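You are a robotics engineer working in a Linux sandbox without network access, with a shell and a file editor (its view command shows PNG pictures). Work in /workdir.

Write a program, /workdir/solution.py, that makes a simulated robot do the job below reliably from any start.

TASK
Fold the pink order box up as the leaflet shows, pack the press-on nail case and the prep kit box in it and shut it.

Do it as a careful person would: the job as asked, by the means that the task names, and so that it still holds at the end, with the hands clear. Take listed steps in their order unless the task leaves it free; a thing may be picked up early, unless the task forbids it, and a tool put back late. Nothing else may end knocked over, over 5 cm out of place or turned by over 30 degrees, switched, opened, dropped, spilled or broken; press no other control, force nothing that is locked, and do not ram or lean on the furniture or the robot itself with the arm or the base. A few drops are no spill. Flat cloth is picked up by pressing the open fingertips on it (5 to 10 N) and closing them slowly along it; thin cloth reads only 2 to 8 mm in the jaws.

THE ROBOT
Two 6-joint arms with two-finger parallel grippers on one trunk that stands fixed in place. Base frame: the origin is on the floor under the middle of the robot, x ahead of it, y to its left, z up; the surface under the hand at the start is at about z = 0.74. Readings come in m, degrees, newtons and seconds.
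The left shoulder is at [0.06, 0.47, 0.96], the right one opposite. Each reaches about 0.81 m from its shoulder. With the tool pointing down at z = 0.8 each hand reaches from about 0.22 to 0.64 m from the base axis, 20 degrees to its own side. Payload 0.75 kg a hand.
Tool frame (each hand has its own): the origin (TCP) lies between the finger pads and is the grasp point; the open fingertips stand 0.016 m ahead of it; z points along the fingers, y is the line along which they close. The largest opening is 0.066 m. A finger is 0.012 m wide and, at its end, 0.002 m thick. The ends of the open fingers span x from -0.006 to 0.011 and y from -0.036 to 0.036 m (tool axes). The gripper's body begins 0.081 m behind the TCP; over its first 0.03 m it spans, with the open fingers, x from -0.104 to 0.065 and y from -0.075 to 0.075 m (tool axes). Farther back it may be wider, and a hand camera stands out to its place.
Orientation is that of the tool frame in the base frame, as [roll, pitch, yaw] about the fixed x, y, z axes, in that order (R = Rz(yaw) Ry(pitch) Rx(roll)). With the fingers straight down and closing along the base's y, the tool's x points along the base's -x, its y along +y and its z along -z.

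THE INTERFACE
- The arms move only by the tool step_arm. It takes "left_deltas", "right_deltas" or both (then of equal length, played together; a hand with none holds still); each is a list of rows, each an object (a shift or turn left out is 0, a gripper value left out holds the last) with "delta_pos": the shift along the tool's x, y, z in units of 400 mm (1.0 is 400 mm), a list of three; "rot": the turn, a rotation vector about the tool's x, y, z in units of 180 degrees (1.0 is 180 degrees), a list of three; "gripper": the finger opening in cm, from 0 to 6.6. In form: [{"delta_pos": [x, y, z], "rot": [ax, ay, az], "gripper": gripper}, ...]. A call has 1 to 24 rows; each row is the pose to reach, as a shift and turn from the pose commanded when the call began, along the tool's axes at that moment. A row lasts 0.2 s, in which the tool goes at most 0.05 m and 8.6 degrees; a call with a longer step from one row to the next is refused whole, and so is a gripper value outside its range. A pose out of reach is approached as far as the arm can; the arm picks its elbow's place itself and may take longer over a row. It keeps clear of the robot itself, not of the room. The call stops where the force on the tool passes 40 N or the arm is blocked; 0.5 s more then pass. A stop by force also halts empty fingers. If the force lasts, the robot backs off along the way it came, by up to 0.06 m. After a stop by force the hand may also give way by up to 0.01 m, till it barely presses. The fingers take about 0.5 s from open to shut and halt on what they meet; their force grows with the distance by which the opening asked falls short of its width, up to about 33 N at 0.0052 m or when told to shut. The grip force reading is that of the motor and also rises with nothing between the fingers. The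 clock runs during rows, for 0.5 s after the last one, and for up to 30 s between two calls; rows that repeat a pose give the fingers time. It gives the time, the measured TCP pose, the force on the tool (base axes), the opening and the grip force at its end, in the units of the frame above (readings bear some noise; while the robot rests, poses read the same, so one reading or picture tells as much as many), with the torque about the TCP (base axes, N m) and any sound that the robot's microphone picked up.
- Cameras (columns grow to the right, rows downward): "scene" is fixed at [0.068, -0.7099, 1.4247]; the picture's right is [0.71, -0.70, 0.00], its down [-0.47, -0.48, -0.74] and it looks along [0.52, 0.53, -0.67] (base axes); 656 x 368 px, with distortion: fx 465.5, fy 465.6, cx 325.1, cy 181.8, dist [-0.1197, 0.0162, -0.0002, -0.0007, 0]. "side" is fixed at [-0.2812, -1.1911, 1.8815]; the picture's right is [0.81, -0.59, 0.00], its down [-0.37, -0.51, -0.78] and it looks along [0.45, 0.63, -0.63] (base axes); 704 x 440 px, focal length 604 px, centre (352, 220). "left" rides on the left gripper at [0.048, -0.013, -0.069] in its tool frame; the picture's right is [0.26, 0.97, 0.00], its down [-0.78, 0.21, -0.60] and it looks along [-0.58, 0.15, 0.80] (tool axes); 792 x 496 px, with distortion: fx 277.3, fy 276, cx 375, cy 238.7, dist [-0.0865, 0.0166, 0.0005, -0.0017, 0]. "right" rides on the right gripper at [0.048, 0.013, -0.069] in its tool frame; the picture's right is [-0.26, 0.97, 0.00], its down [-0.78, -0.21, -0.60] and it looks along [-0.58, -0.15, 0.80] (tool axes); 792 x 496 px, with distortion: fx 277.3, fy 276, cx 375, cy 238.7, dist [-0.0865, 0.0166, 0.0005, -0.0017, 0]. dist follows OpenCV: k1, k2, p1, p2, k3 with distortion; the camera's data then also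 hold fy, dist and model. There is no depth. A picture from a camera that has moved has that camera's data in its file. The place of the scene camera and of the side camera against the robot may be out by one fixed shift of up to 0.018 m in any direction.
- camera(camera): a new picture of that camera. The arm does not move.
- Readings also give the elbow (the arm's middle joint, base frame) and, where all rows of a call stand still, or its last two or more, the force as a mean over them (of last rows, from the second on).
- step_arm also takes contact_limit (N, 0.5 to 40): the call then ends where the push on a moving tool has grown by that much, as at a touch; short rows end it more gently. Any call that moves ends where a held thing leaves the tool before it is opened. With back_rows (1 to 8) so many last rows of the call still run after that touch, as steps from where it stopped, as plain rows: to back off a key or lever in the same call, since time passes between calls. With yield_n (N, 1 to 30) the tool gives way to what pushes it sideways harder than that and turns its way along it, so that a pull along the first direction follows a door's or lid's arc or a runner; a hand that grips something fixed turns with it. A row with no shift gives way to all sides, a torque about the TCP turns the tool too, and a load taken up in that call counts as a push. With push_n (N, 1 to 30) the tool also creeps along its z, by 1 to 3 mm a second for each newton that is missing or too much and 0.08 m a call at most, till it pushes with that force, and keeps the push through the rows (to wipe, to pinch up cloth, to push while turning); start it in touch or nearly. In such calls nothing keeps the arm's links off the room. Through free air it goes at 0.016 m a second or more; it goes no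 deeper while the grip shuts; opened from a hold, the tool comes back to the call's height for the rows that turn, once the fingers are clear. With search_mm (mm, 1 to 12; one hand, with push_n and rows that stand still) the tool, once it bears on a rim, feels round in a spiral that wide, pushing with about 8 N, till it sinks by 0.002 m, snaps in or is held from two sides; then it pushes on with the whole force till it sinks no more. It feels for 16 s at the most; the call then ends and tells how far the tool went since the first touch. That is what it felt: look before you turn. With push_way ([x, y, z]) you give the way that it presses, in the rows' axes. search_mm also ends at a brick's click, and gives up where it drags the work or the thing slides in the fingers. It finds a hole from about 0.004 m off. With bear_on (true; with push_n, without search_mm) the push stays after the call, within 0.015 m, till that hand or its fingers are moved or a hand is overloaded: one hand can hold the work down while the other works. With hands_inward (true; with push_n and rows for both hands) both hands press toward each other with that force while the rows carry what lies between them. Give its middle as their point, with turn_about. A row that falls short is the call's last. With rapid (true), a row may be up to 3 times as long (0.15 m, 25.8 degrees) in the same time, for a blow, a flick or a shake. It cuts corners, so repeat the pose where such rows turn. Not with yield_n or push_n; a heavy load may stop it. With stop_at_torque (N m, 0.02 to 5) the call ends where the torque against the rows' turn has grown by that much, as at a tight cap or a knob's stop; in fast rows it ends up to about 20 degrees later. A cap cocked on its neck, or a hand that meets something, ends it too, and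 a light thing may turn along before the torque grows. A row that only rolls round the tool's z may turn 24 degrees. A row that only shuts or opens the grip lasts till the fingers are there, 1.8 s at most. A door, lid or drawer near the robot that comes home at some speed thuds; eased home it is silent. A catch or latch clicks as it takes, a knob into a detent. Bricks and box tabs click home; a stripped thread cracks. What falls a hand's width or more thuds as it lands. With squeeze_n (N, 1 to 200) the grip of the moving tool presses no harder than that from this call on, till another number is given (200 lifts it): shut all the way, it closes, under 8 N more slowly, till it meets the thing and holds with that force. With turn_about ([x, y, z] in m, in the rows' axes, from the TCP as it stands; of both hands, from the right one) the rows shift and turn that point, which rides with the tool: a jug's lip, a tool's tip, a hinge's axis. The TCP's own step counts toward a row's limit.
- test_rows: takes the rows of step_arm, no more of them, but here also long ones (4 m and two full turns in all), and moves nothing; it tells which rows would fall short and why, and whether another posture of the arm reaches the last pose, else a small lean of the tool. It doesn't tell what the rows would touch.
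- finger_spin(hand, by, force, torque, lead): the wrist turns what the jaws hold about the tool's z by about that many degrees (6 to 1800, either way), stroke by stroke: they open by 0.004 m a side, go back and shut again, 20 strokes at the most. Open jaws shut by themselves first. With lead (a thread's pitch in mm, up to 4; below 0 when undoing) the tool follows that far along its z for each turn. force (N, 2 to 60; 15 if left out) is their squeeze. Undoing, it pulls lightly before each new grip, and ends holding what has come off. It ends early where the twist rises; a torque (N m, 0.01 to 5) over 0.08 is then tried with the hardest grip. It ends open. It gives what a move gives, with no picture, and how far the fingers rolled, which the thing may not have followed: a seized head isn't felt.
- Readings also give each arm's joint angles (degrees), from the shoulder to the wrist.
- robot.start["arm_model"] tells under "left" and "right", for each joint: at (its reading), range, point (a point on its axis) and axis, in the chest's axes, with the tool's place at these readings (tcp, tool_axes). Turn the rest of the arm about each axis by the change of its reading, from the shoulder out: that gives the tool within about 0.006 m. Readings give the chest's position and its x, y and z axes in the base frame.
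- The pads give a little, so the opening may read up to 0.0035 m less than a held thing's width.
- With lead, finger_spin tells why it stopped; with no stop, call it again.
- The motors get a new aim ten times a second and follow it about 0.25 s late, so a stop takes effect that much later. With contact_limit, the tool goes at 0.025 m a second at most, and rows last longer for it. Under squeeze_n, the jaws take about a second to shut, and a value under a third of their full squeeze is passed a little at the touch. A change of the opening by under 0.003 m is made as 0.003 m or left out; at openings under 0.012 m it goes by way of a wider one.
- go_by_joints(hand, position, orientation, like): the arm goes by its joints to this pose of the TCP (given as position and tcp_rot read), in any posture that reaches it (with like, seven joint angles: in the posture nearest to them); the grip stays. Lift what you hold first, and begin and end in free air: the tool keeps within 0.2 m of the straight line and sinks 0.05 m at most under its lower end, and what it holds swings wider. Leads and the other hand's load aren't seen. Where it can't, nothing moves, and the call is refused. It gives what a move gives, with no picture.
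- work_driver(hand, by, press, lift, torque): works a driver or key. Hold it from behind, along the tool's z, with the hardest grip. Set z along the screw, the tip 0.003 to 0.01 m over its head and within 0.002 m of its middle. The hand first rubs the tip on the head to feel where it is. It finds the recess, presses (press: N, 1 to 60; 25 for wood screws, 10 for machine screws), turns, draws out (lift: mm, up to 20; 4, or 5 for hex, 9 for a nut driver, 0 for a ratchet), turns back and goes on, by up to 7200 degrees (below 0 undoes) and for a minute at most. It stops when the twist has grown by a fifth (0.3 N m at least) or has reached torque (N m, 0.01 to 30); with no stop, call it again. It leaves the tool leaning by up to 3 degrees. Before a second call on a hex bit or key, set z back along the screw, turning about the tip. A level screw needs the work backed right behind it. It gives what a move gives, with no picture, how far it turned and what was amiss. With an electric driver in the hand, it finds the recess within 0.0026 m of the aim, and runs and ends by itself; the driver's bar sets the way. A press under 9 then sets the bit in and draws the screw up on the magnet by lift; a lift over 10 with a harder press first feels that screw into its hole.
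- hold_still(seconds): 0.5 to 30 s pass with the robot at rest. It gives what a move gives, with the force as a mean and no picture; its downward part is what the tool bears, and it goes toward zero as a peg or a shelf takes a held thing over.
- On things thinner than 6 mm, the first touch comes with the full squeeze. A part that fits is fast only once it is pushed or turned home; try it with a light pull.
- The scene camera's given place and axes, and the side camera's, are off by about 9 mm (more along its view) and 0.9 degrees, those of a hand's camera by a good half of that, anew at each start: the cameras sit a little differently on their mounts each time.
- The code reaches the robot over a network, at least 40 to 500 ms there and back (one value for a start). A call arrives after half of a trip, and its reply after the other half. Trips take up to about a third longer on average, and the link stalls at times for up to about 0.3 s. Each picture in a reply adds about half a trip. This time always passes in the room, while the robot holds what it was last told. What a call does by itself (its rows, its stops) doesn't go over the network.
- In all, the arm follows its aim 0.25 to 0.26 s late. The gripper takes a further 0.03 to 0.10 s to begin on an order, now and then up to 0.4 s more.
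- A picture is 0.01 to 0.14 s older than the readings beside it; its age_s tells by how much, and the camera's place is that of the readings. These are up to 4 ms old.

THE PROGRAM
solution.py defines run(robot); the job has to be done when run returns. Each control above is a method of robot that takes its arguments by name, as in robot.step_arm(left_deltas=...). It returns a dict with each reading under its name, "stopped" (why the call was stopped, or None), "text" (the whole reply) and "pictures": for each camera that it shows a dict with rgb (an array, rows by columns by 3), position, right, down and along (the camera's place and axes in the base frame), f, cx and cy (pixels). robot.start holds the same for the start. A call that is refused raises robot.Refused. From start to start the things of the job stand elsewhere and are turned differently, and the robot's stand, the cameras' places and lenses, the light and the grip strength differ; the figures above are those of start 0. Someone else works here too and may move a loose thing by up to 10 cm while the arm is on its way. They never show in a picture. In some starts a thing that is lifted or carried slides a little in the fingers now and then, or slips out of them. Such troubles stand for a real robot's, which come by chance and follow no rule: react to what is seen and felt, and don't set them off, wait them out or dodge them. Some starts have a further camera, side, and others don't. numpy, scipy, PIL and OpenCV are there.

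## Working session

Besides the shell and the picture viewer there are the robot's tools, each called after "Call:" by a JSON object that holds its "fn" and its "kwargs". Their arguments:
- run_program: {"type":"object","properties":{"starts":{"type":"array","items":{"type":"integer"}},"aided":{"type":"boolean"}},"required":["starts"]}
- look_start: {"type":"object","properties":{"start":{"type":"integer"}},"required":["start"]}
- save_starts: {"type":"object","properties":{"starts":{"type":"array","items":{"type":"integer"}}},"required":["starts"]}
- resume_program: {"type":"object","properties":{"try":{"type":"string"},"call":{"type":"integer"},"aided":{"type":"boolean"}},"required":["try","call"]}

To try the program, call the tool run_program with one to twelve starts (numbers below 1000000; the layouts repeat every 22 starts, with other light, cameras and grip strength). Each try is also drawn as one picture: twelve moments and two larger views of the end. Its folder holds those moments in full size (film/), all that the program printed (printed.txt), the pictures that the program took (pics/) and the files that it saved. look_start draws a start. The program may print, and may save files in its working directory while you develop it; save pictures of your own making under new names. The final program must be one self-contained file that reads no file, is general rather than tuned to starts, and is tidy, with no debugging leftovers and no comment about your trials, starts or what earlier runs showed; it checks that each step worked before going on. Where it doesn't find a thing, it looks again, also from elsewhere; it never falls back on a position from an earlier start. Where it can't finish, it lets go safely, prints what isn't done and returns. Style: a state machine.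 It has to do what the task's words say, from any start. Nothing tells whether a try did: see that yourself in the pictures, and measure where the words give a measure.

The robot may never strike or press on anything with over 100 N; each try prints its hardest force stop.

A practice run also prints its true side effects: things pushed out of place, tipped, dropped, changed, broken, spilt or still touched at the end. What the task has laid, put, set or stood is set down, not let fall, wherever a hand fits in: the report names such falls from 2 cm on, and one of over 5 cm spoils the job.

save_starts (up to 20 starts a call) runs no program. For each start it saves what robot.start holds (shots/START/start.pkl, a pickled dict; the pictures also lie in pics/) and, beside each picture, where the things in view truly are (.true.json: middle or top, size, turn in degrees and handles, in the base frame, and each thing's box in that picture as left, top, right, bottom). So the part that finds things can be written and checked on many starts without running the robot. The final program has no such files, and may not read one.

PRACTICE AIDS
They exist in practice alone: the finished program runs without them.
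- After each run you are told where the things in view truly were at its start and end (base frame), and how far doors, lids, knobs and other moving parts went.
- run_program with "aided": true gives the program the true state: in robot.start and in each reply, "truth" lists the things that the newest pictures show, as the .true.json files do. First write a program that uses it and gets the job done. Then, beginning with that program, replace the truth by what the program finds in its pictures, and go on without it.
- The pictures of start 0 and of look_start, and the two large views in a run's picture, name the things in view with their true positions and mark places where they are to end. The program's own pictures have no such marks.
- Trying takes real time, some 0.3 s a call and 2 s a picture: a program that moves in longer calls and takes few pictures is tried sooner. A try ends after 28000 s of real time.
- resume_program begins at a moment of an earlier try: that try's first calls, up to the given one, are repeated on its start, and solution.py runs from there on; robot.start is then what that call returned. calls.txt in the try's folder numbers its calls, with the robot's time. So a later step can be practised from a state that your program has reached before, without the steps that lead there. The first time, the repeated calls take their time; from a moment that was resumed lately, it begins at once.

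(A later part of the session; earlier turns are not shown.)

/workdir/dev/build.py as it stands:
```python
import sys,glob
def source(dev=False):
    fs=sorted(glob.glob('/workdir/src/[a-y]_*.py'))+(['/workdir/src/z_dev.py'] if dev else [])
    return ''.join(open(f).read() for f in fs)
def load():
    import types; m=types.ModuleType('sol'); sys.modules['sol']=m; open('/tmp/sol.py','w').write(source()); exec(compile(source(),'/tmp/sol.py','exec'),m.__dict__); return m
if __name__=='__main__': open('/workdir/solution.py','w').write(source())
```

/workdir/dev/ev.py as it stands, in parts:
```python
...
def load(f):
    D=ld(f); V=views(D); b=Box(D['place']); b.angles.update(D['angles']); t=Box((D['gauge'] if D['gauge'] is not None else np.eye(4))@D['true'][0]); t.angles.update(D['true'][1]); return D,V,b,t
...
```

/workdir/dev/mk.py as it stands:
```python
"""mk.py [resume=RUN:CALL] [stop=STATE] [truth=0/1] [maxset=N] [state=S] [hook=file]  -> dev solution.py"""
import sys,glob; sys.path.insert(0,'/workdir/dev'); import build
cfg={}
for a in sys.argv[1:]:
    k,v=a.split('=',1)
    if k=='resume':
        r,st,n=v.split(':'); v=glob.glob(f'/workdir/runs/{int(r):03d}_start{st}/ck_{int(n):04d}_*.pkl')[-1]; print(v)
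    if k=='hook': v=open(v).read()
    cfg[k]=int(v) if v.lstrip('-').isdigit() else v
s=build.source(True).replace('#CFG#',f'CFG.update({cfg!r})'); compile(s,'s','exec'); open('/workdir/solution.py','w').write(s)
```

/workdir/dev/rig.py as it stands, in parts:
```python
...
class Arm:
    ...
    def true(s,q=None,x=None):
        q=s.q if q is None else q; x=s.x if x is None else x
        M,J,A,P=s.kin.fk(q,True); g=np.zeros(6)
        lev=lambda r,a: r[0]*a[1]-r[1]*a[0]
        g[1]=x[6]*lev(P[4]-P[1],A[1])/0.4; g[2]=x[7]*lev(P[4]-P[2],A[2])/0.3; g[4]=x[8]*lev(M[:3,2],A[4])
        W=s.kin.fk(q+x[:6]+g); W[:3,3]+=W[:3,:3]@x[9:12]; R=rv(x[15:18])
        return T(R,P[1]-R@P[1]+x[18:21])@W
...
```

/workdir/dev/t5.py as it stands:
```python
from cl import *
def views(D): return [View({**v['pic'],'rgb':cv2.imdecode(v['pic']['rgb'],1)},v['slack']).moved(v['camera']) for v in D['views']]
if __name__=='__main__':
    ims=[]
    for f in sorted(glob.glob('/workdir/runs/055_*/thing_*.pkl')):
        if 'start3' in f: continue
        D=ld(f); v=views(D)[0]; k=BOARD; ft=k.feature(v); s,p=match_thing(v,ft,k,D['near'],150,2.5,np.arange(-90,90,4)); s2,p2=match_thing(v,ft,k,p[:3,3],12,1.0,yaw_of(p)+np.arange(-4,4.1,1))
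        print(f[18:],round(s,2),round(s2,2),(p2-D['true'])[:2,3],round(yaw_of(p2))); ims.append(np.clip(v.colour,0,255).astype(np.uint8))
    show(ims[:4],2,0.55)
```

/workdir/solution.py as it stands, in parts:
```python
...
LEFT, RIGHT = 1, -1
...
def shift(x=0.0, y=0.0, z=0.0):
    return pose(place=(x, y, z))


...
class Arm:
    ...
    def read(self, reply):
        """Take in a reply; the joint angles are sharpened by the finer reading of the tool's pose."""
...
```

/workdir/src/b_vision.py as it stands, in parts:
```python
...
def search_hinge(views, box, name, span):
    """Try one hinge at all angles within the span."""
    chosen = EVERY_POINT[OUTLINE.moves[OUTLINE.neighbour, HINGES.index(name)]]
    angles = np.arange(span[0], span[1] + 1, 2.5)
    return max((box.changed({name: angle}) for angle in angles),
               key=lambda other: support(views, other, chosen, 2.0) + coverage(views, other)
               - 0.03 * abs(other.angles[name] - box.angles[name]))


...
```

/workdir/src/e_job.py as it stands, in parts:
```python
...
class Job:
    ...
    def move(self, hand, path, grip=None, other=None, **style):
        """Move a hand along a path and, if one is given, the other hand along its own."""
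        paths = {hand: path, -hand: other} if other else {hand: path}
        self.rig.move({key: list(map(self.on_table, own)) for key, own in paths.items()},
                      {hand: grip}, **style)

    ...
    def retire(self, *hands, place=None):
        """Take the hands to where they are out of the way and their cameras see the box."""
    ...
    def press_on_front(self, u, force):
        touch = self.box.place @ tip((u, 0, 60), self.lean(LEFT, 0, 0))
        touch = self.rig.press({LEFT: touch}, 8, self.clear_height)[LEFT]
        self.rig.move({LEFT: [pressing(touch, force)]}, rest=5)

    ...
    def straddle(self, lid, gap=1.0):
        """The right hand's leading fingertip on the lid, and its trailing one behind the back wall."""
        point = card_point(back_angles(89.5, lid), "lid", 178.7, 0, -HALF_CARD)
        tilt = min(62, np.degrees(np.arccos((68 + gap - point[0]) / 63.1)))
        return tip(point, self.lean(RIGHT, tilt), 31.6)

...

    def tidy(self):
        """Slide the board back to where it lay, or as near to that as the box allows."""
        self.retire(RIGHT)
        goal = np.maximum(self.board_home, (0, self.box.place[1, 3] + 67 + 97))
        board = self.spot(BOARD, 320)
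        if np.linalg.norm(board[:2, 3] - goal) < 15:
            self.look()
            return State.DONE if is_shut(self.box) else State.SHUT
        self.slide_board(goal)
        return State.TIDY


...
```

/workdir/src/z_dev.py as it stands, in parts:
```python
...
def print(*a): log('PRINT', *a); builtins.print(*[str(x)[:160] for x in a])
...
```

```bash
cd /workdir; python3 - <<'E'
import json
t=json.load(open('shots/1/pics/000_scene.true.json'))
for x in t['things']:
    print({k:v for k,v in x.items() if k not in('box','handles')})
E
tail -12 runs/063_start4/log.txt; ls runs/063_start4 | head -80 | tr '\n' ' '
```

```text
{'name': 'pink order box', 'centre': [0.36, -0.262, 0.741], 'size': [0.173, 0.133, 0.003], 'yaw': -93.0, 'tilt': 0, 'foot_top_z': [0.74, 0.743]}
{'name': 'press-on nail case', 'centre': [0.287, 0.04, 0.754], 'size': [0.112, 0.052, 0.015], 'yaw': -87.0, 'tilt': 0, 'foot_top_z': [0.746, 0.761]}
{'name': 'pink order box inside', 'top': [0.361, -0.262, 0.743], 'size': [0.146, 0.096], 'yaw': -93.0}
{'name': 'prep kit box', 'centre': [0.361, 0.04, 0.754], 'size': [0.09, 0.042, 0.016], 'yaw': -95.0, 'tilt': 0, 'foot_top_z': [0.746, 0.761]}
{'name': 'order board', 'centre': [0.325, 0.04, 0.743], 'size': [0.17, 0.16, 0.006], 'yaw': -90.0, 'tilt': 0, 'foot_top_z': [0.74, 0.746]}
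{'name': 'pink order box left side', 'centre': [0.366, -0.147, 0.741], 'moves': 'turns', 'axis': [1.0, -0.06, 0.0], 'pivot': [0.365, -0.175, 0.741], 'now': -0.0, 'shut_open': [90.0, 0.0]}
{'name': 'pink order box left front ear', 'centre': [0.274, -0.141, 0.741], 'moves': 'turns', 'axis': [0.06, 1.0, 0.0], 'pivot': [0.303, -0.142, 0.741], 'now': -0.0, 'shut_open': [90.0, 0.0]}
{'name': 'pink order box right back ear', 'centre': [0.446, -0.382, 0.741], 'moves': 'turns', 'axis': [-0.06, -1.0, 0.0], 'pivot': [0.416, -0.381, 0.741], 'now': 0.0, 'shut_open': [90.0, 0.0]}
{'name': 'pink order box left back ear', 'centre': [0.459, -0.152, 0.741], 'moves': 'turns', 'axis': [-0.06, -1.0, 0.0], 'pivot': [0.43, -0.15, 0.741], 'now': 0.0, 'shut_open': [90.0, 0.0]}
{'name': 'pink order box right side', 'centre': [0.353, -0.377, 0.741], 'moves': 'turns', 'axis': [-1.0, 0.06, 0.0], 'pivot': [0.355, -0.348, 0.741], 'now': -0.0, 'shut_open': [90.0, 0.0]}
{'name': 'pink order box right lid wing', 'centre': [0.542, -0.375, 0.741], 'moves': 'turns', 'axis': [-1.0, 0.06, 0.0], 'pivot': [0.54, -0.354, 0.741], 'now': 0.0, 'shut_open': [90.0, 0.0]}
{'name': 'pink order box back wall', 'centre': [0.455, -0.267, 0.741], 'moves': 'turns', 'axis': [-0.06, -1.0, 0.0], 'pivot': [0.426, -0.265, 0.741], 'now': -0.0, 'shut_open': [90.0, 0.0]}
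{'name': 'pink order box lid', 'centre': [0.545, -0.272, 0.741], 'moves': 'turns', 'axis': [-0.06, -1.0, 0.0], 'pivot': [0.483, -0.269, 0.741], 'now': -0.0, 'shut_open': [90.0, 0.0]}
{'name': 'pink order box right front ear', 'centre': [0.261, -0.371, 0.741], 'moves': 'turns', 'axis': [0.06, 1.0, 0.0], 'pivot': [0.29, -0.373, 0.741], 'now': -0.0, 'shut_open': [90.0, 0.0]}
{'name': 'pink order box left lid wing', 'centre': [0.554, -0.17, 0.741], 'moves': 'turns', 'axis': [1.0, -0.06, 0.0], 'pivot': [0.55, -0.19, 0.741], 'now': 0.0, 'shut_open': [90.0, 0.0]}
{'name': 'pink order box lid flap', 'centre': [0.63, -0.277, 0.741], 'moves': 'turns', 'axis': [-0.06, -1.0, 0.0], 'pivot': [0.606, -0.276, 0.741], 'now': -0.0, 'shut_open': [90.0, 0.0]}
[321 1002] STEP SHUT 1 real 2314
[334 1036] LOOK true (315.7 -110.2 -90.0) fw=90 wt=88 iw=92 bw=10 lid=2 f=51 ls=89 rs=89 lfe=90 rfe=90 lbe=82 rbe=83 lw=95 rw=90 | err (1.9 0.6 0.0) lfe-7 rfe-7 sup 344/535 0.5s 
[334 1036] STEP SHUT 2 real 2382
[367 1107] LOOK true (314.7 -110.2 -90.0) fw=90 wt=87 iw=92 bw=88 lid=95 f=85 ls=90 rs=90 lfe=90 rfe=90 lbe=90 rbe=90 lw=94 rw=90 | err (2.5 1.4 -1.4) wt+3 bw+5 lid-11 f-17 lfe-9 rfe-7 lbe-5 rbe-8 sup 264/402 5.9s 
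[367 1107] STEP SHUT 3 real 2589
[367 1107] STEP TIDY 1 real 2589
[371 1126] FIND board (327.2 291.1 179.0) true (323.7 289.8 0.0)
[374 1135] STEP TIDY 2 real 2638
[377 1140] FIND board (327.7 150.8 179.0) true (324.7 148.8 -1.0)
[382 1152] LOOK true (314.7 -110.2 -90.0) fw=90 wt=87 iw=92 bw=88 lid=95 f=85 ls=90 rs=90 lfe=90 rfe=90 lbe=90 rbe=90 lw=94 rw=90 | err (4.3 1.5 -1.3) wt+3 bw+9 lid-13 f-15 lfe-12 rfe-7 lbe-6 rbe-10 sup 208/449 0.4s 
[382 1152] PRINT The box is folded, packed and shut.
[382 1152] END (315.0 -110.0 -90.0) fw=90 wt=87 iw=92 bw=88 lid=95 f=85 ls=90 rs=90 lfe=90 rfe=90 lbe=90 rbe=90 lw=94 rw=90 real 2668
calls.pkl calls.txt ck_0000_SURVEY.pkl ck_0008_CLEAR_TABLE.pkl ck_0019_CLEAR_TABLE.pkl ck_0022_FETCH_BLANK.pkl ck_0031_FETCH_BLANK.pkl ck_0046_SIDES.pkl ck_0064_SIDES.pkl ck_0081_EARS.pkl ck_0081_SIDES.pkl ck_0091_EARS.pkl ck_0118_EARS.pkl ck_0128_EARS.pkl ck_0159_EARS.pkl ck_0159_FRONT_WALL.pkl ck_0179_FRONT_WALL.pkl ck_0179_INNER_WALL.pkl ck_0217_BACK_WALL.pkl ck_0217_INNER_WALL.pkl ck_0242_BACK_WALL.pkl ck_0242_WINGS.pkl ck_0252_WINGS.pkl ck_0268_WINGS.pkl ck_0280_WINGS.pkl ck_0295_PACK.pkl ck_0295_WINGS.pkl ck_0307_PACK.pkl ck_0309_PACK.pkl ck_0319_PACK.pkl ck_0321_PACK.pkl ck_0321_SHUT.pkl ck_0334_SHUT.pkl ck_0367_SHUT.pkl ck_0367_TIDY.pkl ck_0374_TIDY.pkl film film.png log.txt look_0064.pkl look_0081.pkl look_0091.pkl look_0118.pkl look_0133.pkl look_0159.pkl look_0179.pkl look_0217.pkl look_0242.pkl look_0252.pkl look_0268.pkl look_0280.pkl look_0295.pkl look_0334.pkl look_0367.pkl look_0382.pkl pics printed.txt solution.py thing_0011.pkl thing_0013.pkl thing_0016.pkl thing_0022.pkl thing_0299.pkl thing_0301.pkl thing_0309.pkl thing_0311.pkl thing_0313.pkl thing_0321.pkl thing_0371.pkl thing_0377.pkl 
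```

```bash
cd /workdir/dev; cat cl.py; grep -n "STEP SHUT\|STEP TIDY" ../runs/063_start{4,5,6,11,13}/log.txt; diff <(sed -n '/def tuck_flap/,/def tidy/p' /tmp/src_bak_ctx/e_job.py) <(sed -n '/def tuck_flap/,/def tidy/p' ../src/e_job.py)
```

```text
"""cl.py RUN START FROM TO [hinges]: per-call table"""
from vis import *
class U(pickle.Unpickler):
    def persistent_load(s,p):
        import sol
        return {'robot':lambda n:None,'kind':lambda n:{k.name:k for k in(CASE,KIT,BOARD)}[n],'state':lambda n:State[n],'cls':lambda n:getattr(sol,n)}[p[0]](p[1])
def ld(f): return U(open(f,'rb')).load()
def rdir(r,s): return f'/workdir/runs/{int(r):03d}_start{s}'
def sh(n): return short(n) if n!='lid' else 'lid'
if __name__=='__main__':
    d=rdir(*sys.argv[1:3]); C=ld(d+'/calls.pkl'); a,b=map(int,sys.argv[3:5]); prev=None
    for c in C:
        P,A=c['box']
        if a<=c['n']<=b:
            ck=[f for f in sorted(glob.glob(d+'/ck_*.pkl')) if int(f.split('ck_')[1][:4])<=c['n']][-1]; G=ld(ck)[1]; G=np.eye(4) if G is None else G
            o=f"{c['n']} {'/'.join(w for w in c['where'][1:3] if not w.startswith('travel'))[-22:]:22} B{P[0,3]:.0f},{P[1,3]:.0f},{yaw_of(P):.0f}"
            for h in NAME:
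                if prev is None or apart(c['hand'][h],prev['hand'][h])[0]>0.5 or apart(c['goal'][h],prev['goal'][h])[0]>0.5:
                    t=apply(inverse(G@P)@c['hand'][h],FINGERTIP); e=c['est'][:3,:3].T@(apply(c['hand'][h],FINGERTIP)-apply(c['goal'][h],FINGERTIP))
                    o+=f" {NAME[h][0].upper()}({t[0]:.0f},{t[1]:.0f},{t[2]:.1f}) e({e[0]:.0f},{e[1]:.0f},{e[2]:.0f}) w{c['rep'][NAME[h]+'_gripper_width']*1000:.0f}"
            o+=' '+' '.join(f'{sh(k)}={v:.0f}' for k,v in A.items() if prev is None and abs(v)>1.5 or prev is not None and abs(v-prev['box'][1][k])>1.5)
            print(o); prev=c
../runs/063_start4/log.txt:82:[321 1002] STEP SHUT 1 real 2314
../runs/063_start4/log.txt:84:[334 1036] STEP SHUT 2 real 2382
../runs/063_start4/log.txt:86:[367 1107] STEP SHUT 3 real 2589
../runs/063_start4/log.txt:87:[367 1107] STEP TIDY 1 real 2589
../runs/063_start4/log.txt:89:[374 1135] STEP TIDY 2 real 2638
../runs/063_start5/log.txt:78:[337 1076] STEP SHUT 1 real 2521
../runs/063_start5/log.txt:80:[350 1111] STEP SHUT 2 real 2589
../runs/063_start5/log.txt:82:[383 1180] STEP SHUT 3 real 2803
../runs/063_start5/log.txt:83:[383 1180] STEP TIDY 1 real 2803
../runs/063_start5/log.txt:85:[390 1207] STEP TIDY 2 real 2850
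../runs/063_start6/log.txt:82:[323 968] STEP SHUT 1 real 2322
../runs/063_start6/log.txt:84:[336 1002] STEP SHUT 2 real 2392
../runs/063_start6/log.txt:86:[369 1070] STEP SHUT 3 real 2598
../runs/063_start6/log.txt:87:[369 1070] STEP TIDY 1 real 2598
../runs/063_start6/log.txt:89:[376 1099] STEP TIDY 2 real 2648
../runs/063_start11/log.txt:78:[308 967] STEP SHUT 1 real 2284
../runs/063_start11/log.txt:80:[321 1003] STEP SHUT 2 real 2354
../runs/063_start11/log.txt:82:[354 1074] STEP SHUT 3 real 2563
../runs/063_start11/log.txt:83:[354 1074] STEP TIDY 1 real 2563
../runs/063_start11/log.txt:85:[361 1102] STEP TIDY 2 real 2606
../runs/063_start13/log.txt:84:[368 1181] STEP SHUT 1 real 2752
../runs/063_start13/log.txt:86:[381 1216] STEP SHUT 2 real 2829
../runs/063_start13/log.txt:88:[414 1287] STEP SHUT 3 real 3045
../runs/063_start13/log.txt:89:[414 1287] STEP TIDY 1 real 3045
../runs/063_start13/log.txt:91:[421 1315] STEP TIDY 2 real 3095
12,13c12,15
<         home = self.straddle(90, 3)
<         self.move(RIGHT, [self.straddle(lid, 3) for lid in (80, 86)] + [home, pressing(home, 10)], pace=4)
---
>         nearly = self.straddle(86, 3)
>         self.move(RIGHT, [self.straddle(80, 3), nearly], pace=4)
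>         self.press_on_front(-57, 12)    # the fingertip spans the seam, so the lid ends flush with the front wall
>         self.move(RIGHT, [shift(4, 0, 10) @ nearly, shift(30, 0, 70) @ nearly], pace=15, rest=0)
15d16
<         self.move(RIGHT, [home, shift(4, 0, 10) @ home, shift(30, 0, 70) @ home], pace=15, rest=0)
```

```bash
cd /workdir; python3 - <<'E'
p='src/e_job.py'; s=open(p).read()
old=s[s.index("        nearly = self.straddle(86, 3)"):s.index("    def tidy(self):")]
new='''        nearly = self.straddle(89, 3)
        self.move(RIGHT, [self.straddle(80, 3), nearly], pace=4, rest=10)
        self.move(RIGHT, [shift(4, 0, 10) @ nearly, shift(30, 0, 70) @ nearly], pace=15, rest=0)
        self.retire(RIGHT)
        self.press_on_front(-57, 12)    # the fingertip spans the seam, so the lid ends flush with the front wall

'''
s=s.replace(old,new); open(p,'w').write(s)
E
sed -n '/def retire/,/def back_off/p' runs/063_start1/solution.py; cat dev/ev3.py; cat dev/o12.py; grep -h "LOOK" runs/063_start{1,2,4,5,6,11,13}/log.txt | grep -E "[lr]w[+-][0-9]{2,3}" | cut -c1-260
```

```text
    def retire(self, *hands, place=None):
        """Take the hands to where they are out of the way and their cameras see the box."""
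        place = self.box.place if place is None else place
        x, y, _ = place[:3, 3] + (130 if self.state is State.WINGS else 35) * place[0, 0] * X
        height = max(170, self.clear_height() + 10) + 25 * (self.visits[self.state] > 5)
        goals = {hand: tip((x, y + 150 * hand, height), lean(hand, 45, 165)) for hand in hands}
        goals = {hand: goal for hand, goal in goals.items() if apart(goal, self.rig.arms[hand].goal())[0] > 25}
        if goals:
            self.rig.travel(goals, self.clear_height(), dict.fromkeys(goals, WIDE_OPEN))

    def back_off(self):
"""ev3.py LIM state-prefixes runglob"""
from ev import *
lim=float(sys.argv[1]); fs=sorted(f for g in sys.argv[3:] for f in glob.glob(f'/workdir/runs/{g}/look_*.pkl') if ld(f)['true'] is not None and ld(f)['state'][:4] in sys.argv[2].split(','))
R=Pool(2).map(one,fs)
for r in R:
    if r[2]==99 or max(abs(v) for k,v in r[1].items() if 'fe' not in k and k!='over')>lim: print(r[0][:120])
print(len(R))
from ev import *
ims=[]
for a in sys.argv[1:]:
    r,s,n=a.split('/'); D,V,b,t=load(f'/workdir/runs/{r}_start{s}/look_{int(n):04d}.pkl'); s=recognise_box(V,b,D['spans'])
    t=refine_box(V,t,(8,5,4,3),hinge_slack=1).box
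    for v in V: ims+= [overlay(v,t)[:250,50:750],overlay(v,s)[:250,50:750]]
show(ims,2,1)
[257 844] LOOK true (316.1 -3.1 -0.3) fw=90 wt=87 iw=92 bw=6 lid=12 f=51 ls=90 rs=89 lfe=90 rfe=90 lbe=87 rbe=86 lw=96 | err (0.1 -0.2 -0.0) fw+5 wt+3 iw-3 lid-3 lfe-6 rfe-6 lbe-3 lw-31 sup 405/593 2.4s 
[270 894] LOOK true (316.1 -3.1 -0.3) fw=90 wt=87 iw=92 bw=6 lid=12 f=51 ls=90 rs=89 lfe=90 rfe=90 lbe=87 rbe=86 lw=96 | err (0.3 -0.1 -0.2) fw+5 iw-4 lid-3 lfe-6 rfe-6 lw-31 sup 399/594 2.4s 
[283 947] LOOK true (316.1 -2.1 -0.3) fw=90 wt=87 iw=92 bw=5 lid=12 f=51 ls=90 rs=89 lfe=90 rfe=90 lbe=87 rbe=86 lw=96 | err (0.1 -0.2 -0.4) fw+5 iw-3 lfe-6 rfe-6 lw-30 sup 411/592 2.7s 
[296 997] LOOK true (315.1 -2.1 -0.3) fw=90 wt=87 iw=92 bw=5 lid=12 f=51 ls=90 rs=89 lfe=90 rfe=90 lbe=87 rbe=86 lw=96 | err (0.5 -0.0 -0.7) fw+4 iw-4 lfe-6 rfe-5 lw-31 sup 418/612 2.7s 
[285 949] LOOK true (316.7 -6.4 1.0) fw=90 wt=89 iw=90 bw=13 f=52 ls=90 rs=90 lfe=90 rfe=90 lbe=86 rbe=87 lw=95 | err (0.7 0.4 -0.1) fw+3 lfe-6 rfe-6 lw-29 sup 394/553 2.8s 
[297 996] LOOK true (316.7 -6.4 1.0) fw=90 wt=89 iw=90 bw=13 f=52 ls=90 rs=90 lfe=90 rfe=90 lbe=86 rbe=87 lw=96 | err (0.5 -0.0 -0.1) fw+3 lfe-6 rfe-5 lw-29 sup 406/561 2.7s 
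[309 1044] LOOK true (317.7 -6.4 1.0) fw=90 wt=89 iw=90 bw=12 f=52 ls=90 rs=90 lfe=90 rfe=90 lbe=86 rbe=87 lw=96 | err (0.3 -0.0 -0.0) fw+3 lfe-6 rfe-5 lw-29 sup 374/545 2.6s 
[321 1091] LOOK true (317.7 -6.4 1.0) fw=90 wt=89 iw=90 bw=12 f=52 ls=90 rs=90 lfe=90 rfe=90 lbe=86 rbe=87 lw=96 | err (0.3 -0.1 -0.1) fw+4 lfe-6 rfe-5 lw-29 sup 405/569 2.5s 
[268 844] LOOK true (317.7 -6.2 0.0) fw=90 wt=88 iw=91 bw=10 lid=2 f=51 ls=89 rs=89 lfe=90 rfe=90 lbe=82 rbe=83 lw=94 | err (-0.1 -0.6 0.1) fw+4 iw-3 lfe-7 rfe-7 lw-29 sup 383/554 2.8s 
[283 918] LOOK true (314.5 -6.2 1.2) fw=90 wt=89 iw=90 bw=12 f=52 ls=90 rs=89 lfe=90 rfe=90 lbe=84 rbe=86 lw=93 | err (0.4 0.4 -0.7) lfe-16 rfe-7 lw-28 sup 376/557 2.3s 
[269 811] LOOK true (317.3 -0.4 0.0) fw=90 wt=89 iw=90 bw=14 f=52 ls=90 rs=90 lfe=90 rfe=90 lbe=85 rbe=85 lw=95 | err (-0.4 -0.4 0.1) fw+4 lfe-6 rfe-6 lbe-3 rbe-3 lw-31 sup 381/522 2.7s 
[254 808] LOOK true (320.8 -5.6 1.3) fw=90 wt=89 iw=91 bw=14 f=52 ls=90 rs=89 lfe=90 rfe=90 lbe=84 rbe=83 lw=95 | err (0.6 -0.9 -0.8) fw+4 lfe-13 rfe-8 lw-32 sup 397/579 2.8s 
[264 832] LOOK true (317.5 -5.9 0.2) fw=90 wt=89 iw=91 bw=12 f=52 ls=89 rs=90 lfe=90 rfe=90 lbe=85 rbe=86 lw=93 | err (-0.2 0.4 -0.1) iw-3 lfe-12 rfe-7 lw-28 sup 436/627 2.3s 
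[276 878] LOOK true (316.5 -5.9 0.2) fw=90 wt=89 iw=91 bw=12 f=52 ls=89 rs=90 lfe=90 rfe=90 lbe=85 rbe=86 lw=96 | err (0.5 -0.2 -0.2) iw-3 lfe-13 rfe-8 rbe-3 lw-30 sup 441/623 2.4s 
[288 925] LOOK true (315.5 -6.9 0.2) fw=90 wt=89 iw=91 bw=12 f=52 ls=89 rs=89 lfe=90 rfe=90 lbe=85 rbe=86 lw=96 | err (0.2 0.6 -0.4) lfe-12 rfe-8 lw-30 sup 431/638 2.6s 
[301 973] LOOK true (315.5 -6.9 0.2) fw=90 wt=89 iw=91 bw=11 f=52 ls=89 rs=89 lfe=90 rfe=90 lbe=85 rbe=86 lw=96 | err (-0.0 0.3 -0.3) lfe-12 rfe-8 lw-30 sup 429/628 2.8s 
```

```bash
cd /workdir/dev; ONLY="SHUT" python3 dry2.py 1 2>&1 | tail; python3 o12.py 063/1/257 063/2/285 | tail -5
```

```text
The box is folded, packed and shut.
SHUT:shut1623/turn_by_front1489/grip_front1482 lrail:slab=5
SHUT:shut1626/raise_lid1647/reach1076 lf+:front=-1 lf-:inner=-1 lf+:top=2 lf-:top=2 lf+:inner=6
SHUT:shut1630/look1141/retire1110 lf+:lid=-1 lf-:lid=-1 lf+:flap=-1 lf-:flap=-1 lf+:top=1
{'SURVEY': 14, 'CLEAR_TABLE': 28, 'FETCH_BLANK': 54, 'SIDES': 141, 'EARS': 187, 'FRONT_WALL': 51, 'INNER_WALL': 68, 'BACK_WALL': 57, 'WINGS': 123, 'PACK': 58, 'SHUT': 132, 'TIDY': 44} 958
```

View /workdir/v.png

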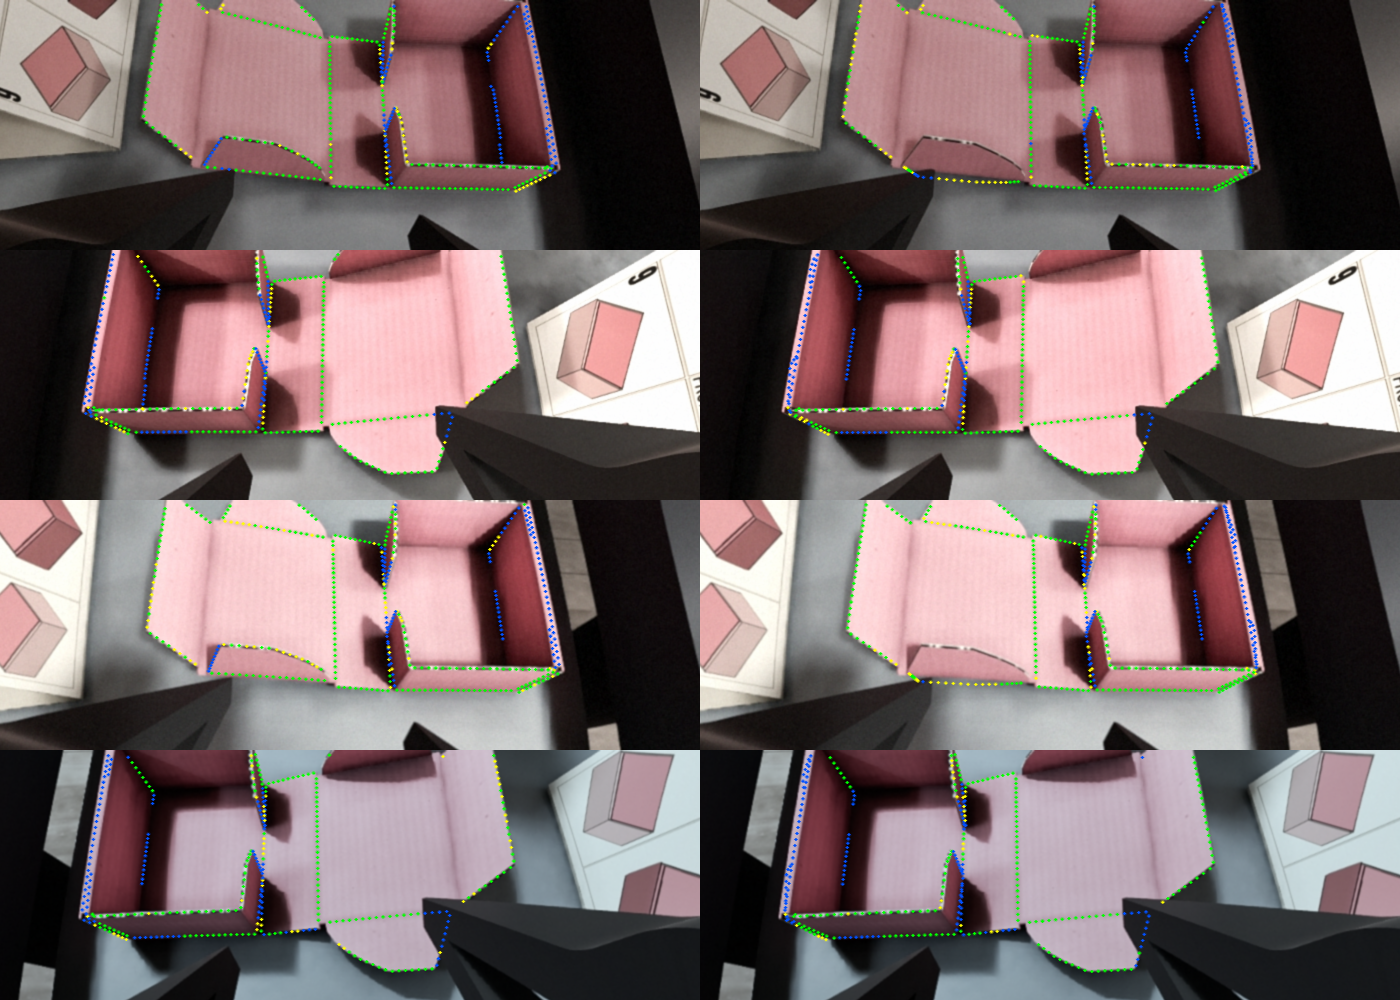

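```bash
cd /workdir/dev; cat ev.py; sed -n 1,60p vis.py
```

```text
"""ev.py [glob] : evaluate recognise_box on saved looks"""
from t5 import *
import sol
from multiprocessing import Pool
def load(f):
    D=ld(f); V=views(D); b=Box(D['place']); b.angles.update(D['angles']); t=Box((D['gauge'] if D['gauge'] is not None else np.eye(4))@D['true'][0]); t.angles.update(D['true'][1]); return D,V,b,t
def errs(s,t):
    e={sh(k):s.angles[k]-t.angles[k] for k in HINGES}; e['over']=e.pop('wt')+e.pop('iw'); return e
def one(f):
    D,V,b,t=load(f); t0=time.process_time(); s=recognise_box(V,b,D['spans']); dt=time.process_time()-t0
    tag=f.split('runs/')[1].replace('_start','/').replace('look_0','').replace('.pkl','')+' '+D['state'][:6]
    if s is None: return tag+' NONE',{},99
    e=errs(s,t); P=inverse(t.place)@s.place; sup=support(V,s)
    return f"{tag} p({P[0,3]:.1f} {P[1,3]:.1f} {yaw_of(P):.1f}) sup {sup:.0f} {sup/lit_points(V,s):.2f} {dt:.1f}s "+' '.join(f'{k}{v:+.0f}' for k,v in e.items() if abs(v)>3.5),e,max(abs(v) for k,v in e.items())
if __name__=='__main__':
    fs=sorted(f for g in (sys.argv[2:] or ['*']) for f in glob.glob(f'/workdir/runs/{g}/look_*.pkl') if ld(f)['true'] is not None); lim=float(sys.argv[1])
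    R=Pool(2).map(one,fs)
    for r in R:
        if r[2]>lim: print(r[0])
    print(len(R),'looks')
import sys; sys.path.insert(0,'/workdir/dev')
import build,pickle,time,glob,json
build.load()
from sol import *
np.set_printoptions(precision=1,suppress=True,linewidth=200)
TN={'back wall':'back wall','front wall':'front wall','wall top':'wall top','inner wall':'inner wall','lid':'lid','lid flap':'flap'}
for s in('left','right'):
    for k in('side','front ear','back ear'): TN[f'{s} {k}']=f'{s} {k}'
    TN[f'{s} lid wing']=f'{s} wing'
def true_box(tr,old=None):
    b=old.changed() if old else Box(np.eye(4))
    for t in tr:
        if t['name']=='pink order box': b.place=flat_pose(t['centre'][0]*1000,t['centre'][1]*1000,t['yaw']+90)
        elif 'now' in t and t['name'][15:] in TN: b.angles[TN[t['name'][15:]]]=t['now']
    return b
def overlay(view,box,sc=1):
    im=np.clip(view.colour,0,255).astype(np.uint8).copy(); st=np.arange(-4,4.01,.5)
    if sc!=1: im=cv2.resize(im,None,fx=sc,fy=sc,interpolation=cv2.INTER_CUBIC)
    ch,P,px,n,s=OUTLINE.trace(view,box.frames(),st,EVERY_POINT)
    if len(ch):
        h,m=summit(s,st)
        for p,hh,mm in zip(px,h,m): cv2.circle(im,tuple(np.round(((p+.5)*sc-.5)*16).astype(int).tolist()),16,(0,255,0) if hh>9 and abs(mm)<1.5 else (255,255,0) if hh>9 else (0,80,255),-1,cv2.LINE_AA,4)
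    return im
def show(ims,cols=2,sc=1.0):
    h=max(i.shape[0] for i in ims);w=max(i.shape[1] for i in ims); W=np.zeros((h*((len(ims)+cols-1)//cols),w*cols,3),np.uint8)
    for k,i in enumerate(ims): W[k//cols*h:,k%cols*w:][:i.shape[0],:i.shape[1]]=i
    cv2.imwrite('/workdir/v.png',cv2.resize(W,None,fx=sc,fy=sc,interpolation=cv2.INTER_AREA)[...,::-1])
def mm(M): M=M.copy(); M[:3,3]=M[:3,3]*1000-TABLE_TOP; return M
def short(n): return ''.join(w[0] for w in n.split())
```

```bash
cd /workdir/dev; ls ../runs/*/look_*.pkl | wc -l; ls -d ../runs/06* | tr '\n' ' '; cat > ev4.py <<'E'
"""ev4.py LIM globs : all states, ignoring locked front ears"""
from ev import *
lim=float(sys.argv[1]); fs=sorted(f for g in sys.argv[2:] for f in glob.glob(f'/workdir/runs/{g}/look_*.pkl') if ld(f)['true'] is not None)
R=Pool(2).map(one,fs)
for r in R:
    if r[2]==99 or max(abs(v) for k,v in r[1].items() if 'fe' not in k and k!='over' or 'EARS' in r[0])>lim: print(r[0][:130])
print(len(R))
E
time python3 ev4.py 9 '063*' > /tmp/base063.txt; cat /tmp/base063.txt
```

```text
237
../runs/060_start12 ../runs/061_start10 ../runs/062_start10 ../runs/063_start1 ../runs/063_start11 ../runs/063_start13 ../runs/063_start2 ../runs/063_start4 ../runs/063_start5 ../runs/063_start6 ../runs/063_start9 063/1/257 WINGS p(0.1 -0.3 -0.1) sup 396 0.67 1.8s fw+5 lfe-6 rfe-6 lw-35
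063/11/354 SHUT p(0.6 1.1 -0.4) sup 306 0.66 3.5s f-25 lfe-11 rfe-6 lbe-6 rbe-6
063/11/369 TIDY p(2.0 1.0 -0.4) sup 309 0.70 0.3s bw+5 f-22 lfe-10 rfe-10 lbe-6 rbe-13
063/13/414 SHUT p(0.1 0.1 -0.5) sup 323 0.70 3.4s f-26 lfe-9 rfe-6 lbe-6 rbe-4
063/13/429 TIDY p(0.1 0.2 -0.5) sup 323 0.70 0.3s f-25 lfe-8 rfe-6 lbe-6 rbe-4
063/2/285 WINGS p(0.8 0.3 -0.2) sup 389 0.71 2.1s fw+4 lfe-6 rfe-6 lw-33
063/2/422 SHUT p(-5.5 -0.3 1.2) sup 87 0.33 3.4s bw-12 lid+14 f-4 lfe-6 rfe-6 lbe+9
063/2/424 SHUT NONE
063/4/367 SHUT p(2.3 1.4 -1.4) sup 271 0.66 3.2s bw+5 lid-10 f-17 lfe-7 rfe-6 lbe-5 rbe-8
063/4/382 TIDY p(4.7 1.6 -1.2) sup 205 0.45 0.3s bw+9 lid-13 f-15 lfe-13 rfe-7 lbe-6 rbe-11
063/5/383 SHUT p(1.7 1.5 -0.9) sup 233 0.58 4.0s bw+6 lid-11 f-16 lfe-14 rfe-7 lbe-6 rbe-5
063/5/398 TIDY p(3.5 1.6 -0.9) sup 160 0.38 0.3s bw+9 lid-12 f-15 lfe-13 rfe-11 lbe-4 rbe-6
063/6/369 SHUT p(0.2 1.6 -0.1) sup 288 0.67 3.0s f-25 lfe-6 rfe-6 lbe-6 rbe-5
063/6/384 TIDY p(0.6 1.5 -0.1) sup 281 0.66 0.2s f-27 lfe-5 rfe-6 lbe-6 rbe-5
143
real	2m50.561s
user	5m23.894s
sys	0m0.589s
```

```bash
cd /workdir; sed -i 's/chosen = EVERY_POINT\[OUTLINE.moves\[OUTLINE.neighbour, HINGES.index(name)\]\]/chosen = EVERY_POINT[OUTLINE.moves[OUTLINE.panel, HINGES.index(name)]]/' src/b_vision.py; cd dev; time python3 ev4.py 9 '06*' > /tmp/new063.txt; cat /tmp/new063.txt
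```

```text
063/11/354 SHUT p(0.6 1.1 -0.4) sup 306 0.66 5.1s f-25 lfe-11 rfe-6 lbe-6 rbe-6
063/11/369 TIDY p(2.0 1.0 -0.4) sup 309 0.70 0.4s bw+5 f-22 lfe-10 rfe-10 lbe-6 rbe-13
063/13/414 SHUT p(0.1 0.1 -0.5) sup 323 0.70 3.8s f-26 lfe-9 rfe-6 lbe-6 rbe-4
063/13/429 TIDY p(0.1 0.2 -0.5) sup 323 0.70 0.3s f-25 lfe-8 rfe-6 lbe-6 rbe-4
063/2/422 SHUT p(-5.5 -0.3 1.2) sup 87 0.33 4.4s bw-12 lid+14 f-4 lfe-6 rfe-6 lbe+9
063/2/424 SHUT NONE
063/4/367 SHUT p(2.3 1.4 -1.4) sup 271 0.66 4.4s bw+5 lid-10 f-17 lfe-7 rfe-6 lbe-5 rbe-8
063/4/382 TIDY p(4.7 1.6 -1.2) sup 205 0.45 0.3s bw+9 lid-13 f-15 lfe-13 rfe-7 lbe-6 rbe-11
063/5/383 SHUT p(1.7 1.5 -0.9) sup 233 0.58 4.3s bw+6 lid-11 f-16 lfe-14 rfe-7 lbe-6 rbe-5
063/5/398 TIDY p(3.5 1.6 -0.9) sup 160 0.38 0.2s bw+9 lid-12 f-15 lfe-13 rfe-11 lbe-4 rbe-6
063/6/369 SHUT p(0.2 1.6 -0.1) sup 288 0.67 4.4s f-25 lfe-6 rfe-6 lbe-6 rbe-5
063/6/384 TIDY p(0.6 1.5 -0.1) sup 281 0.66 0.3s f-27 lfe-5 rfe-6 lbe-6 rbe-5
148
real	3m35.750s
user	6m45.410s
sys	0m1.279s
```

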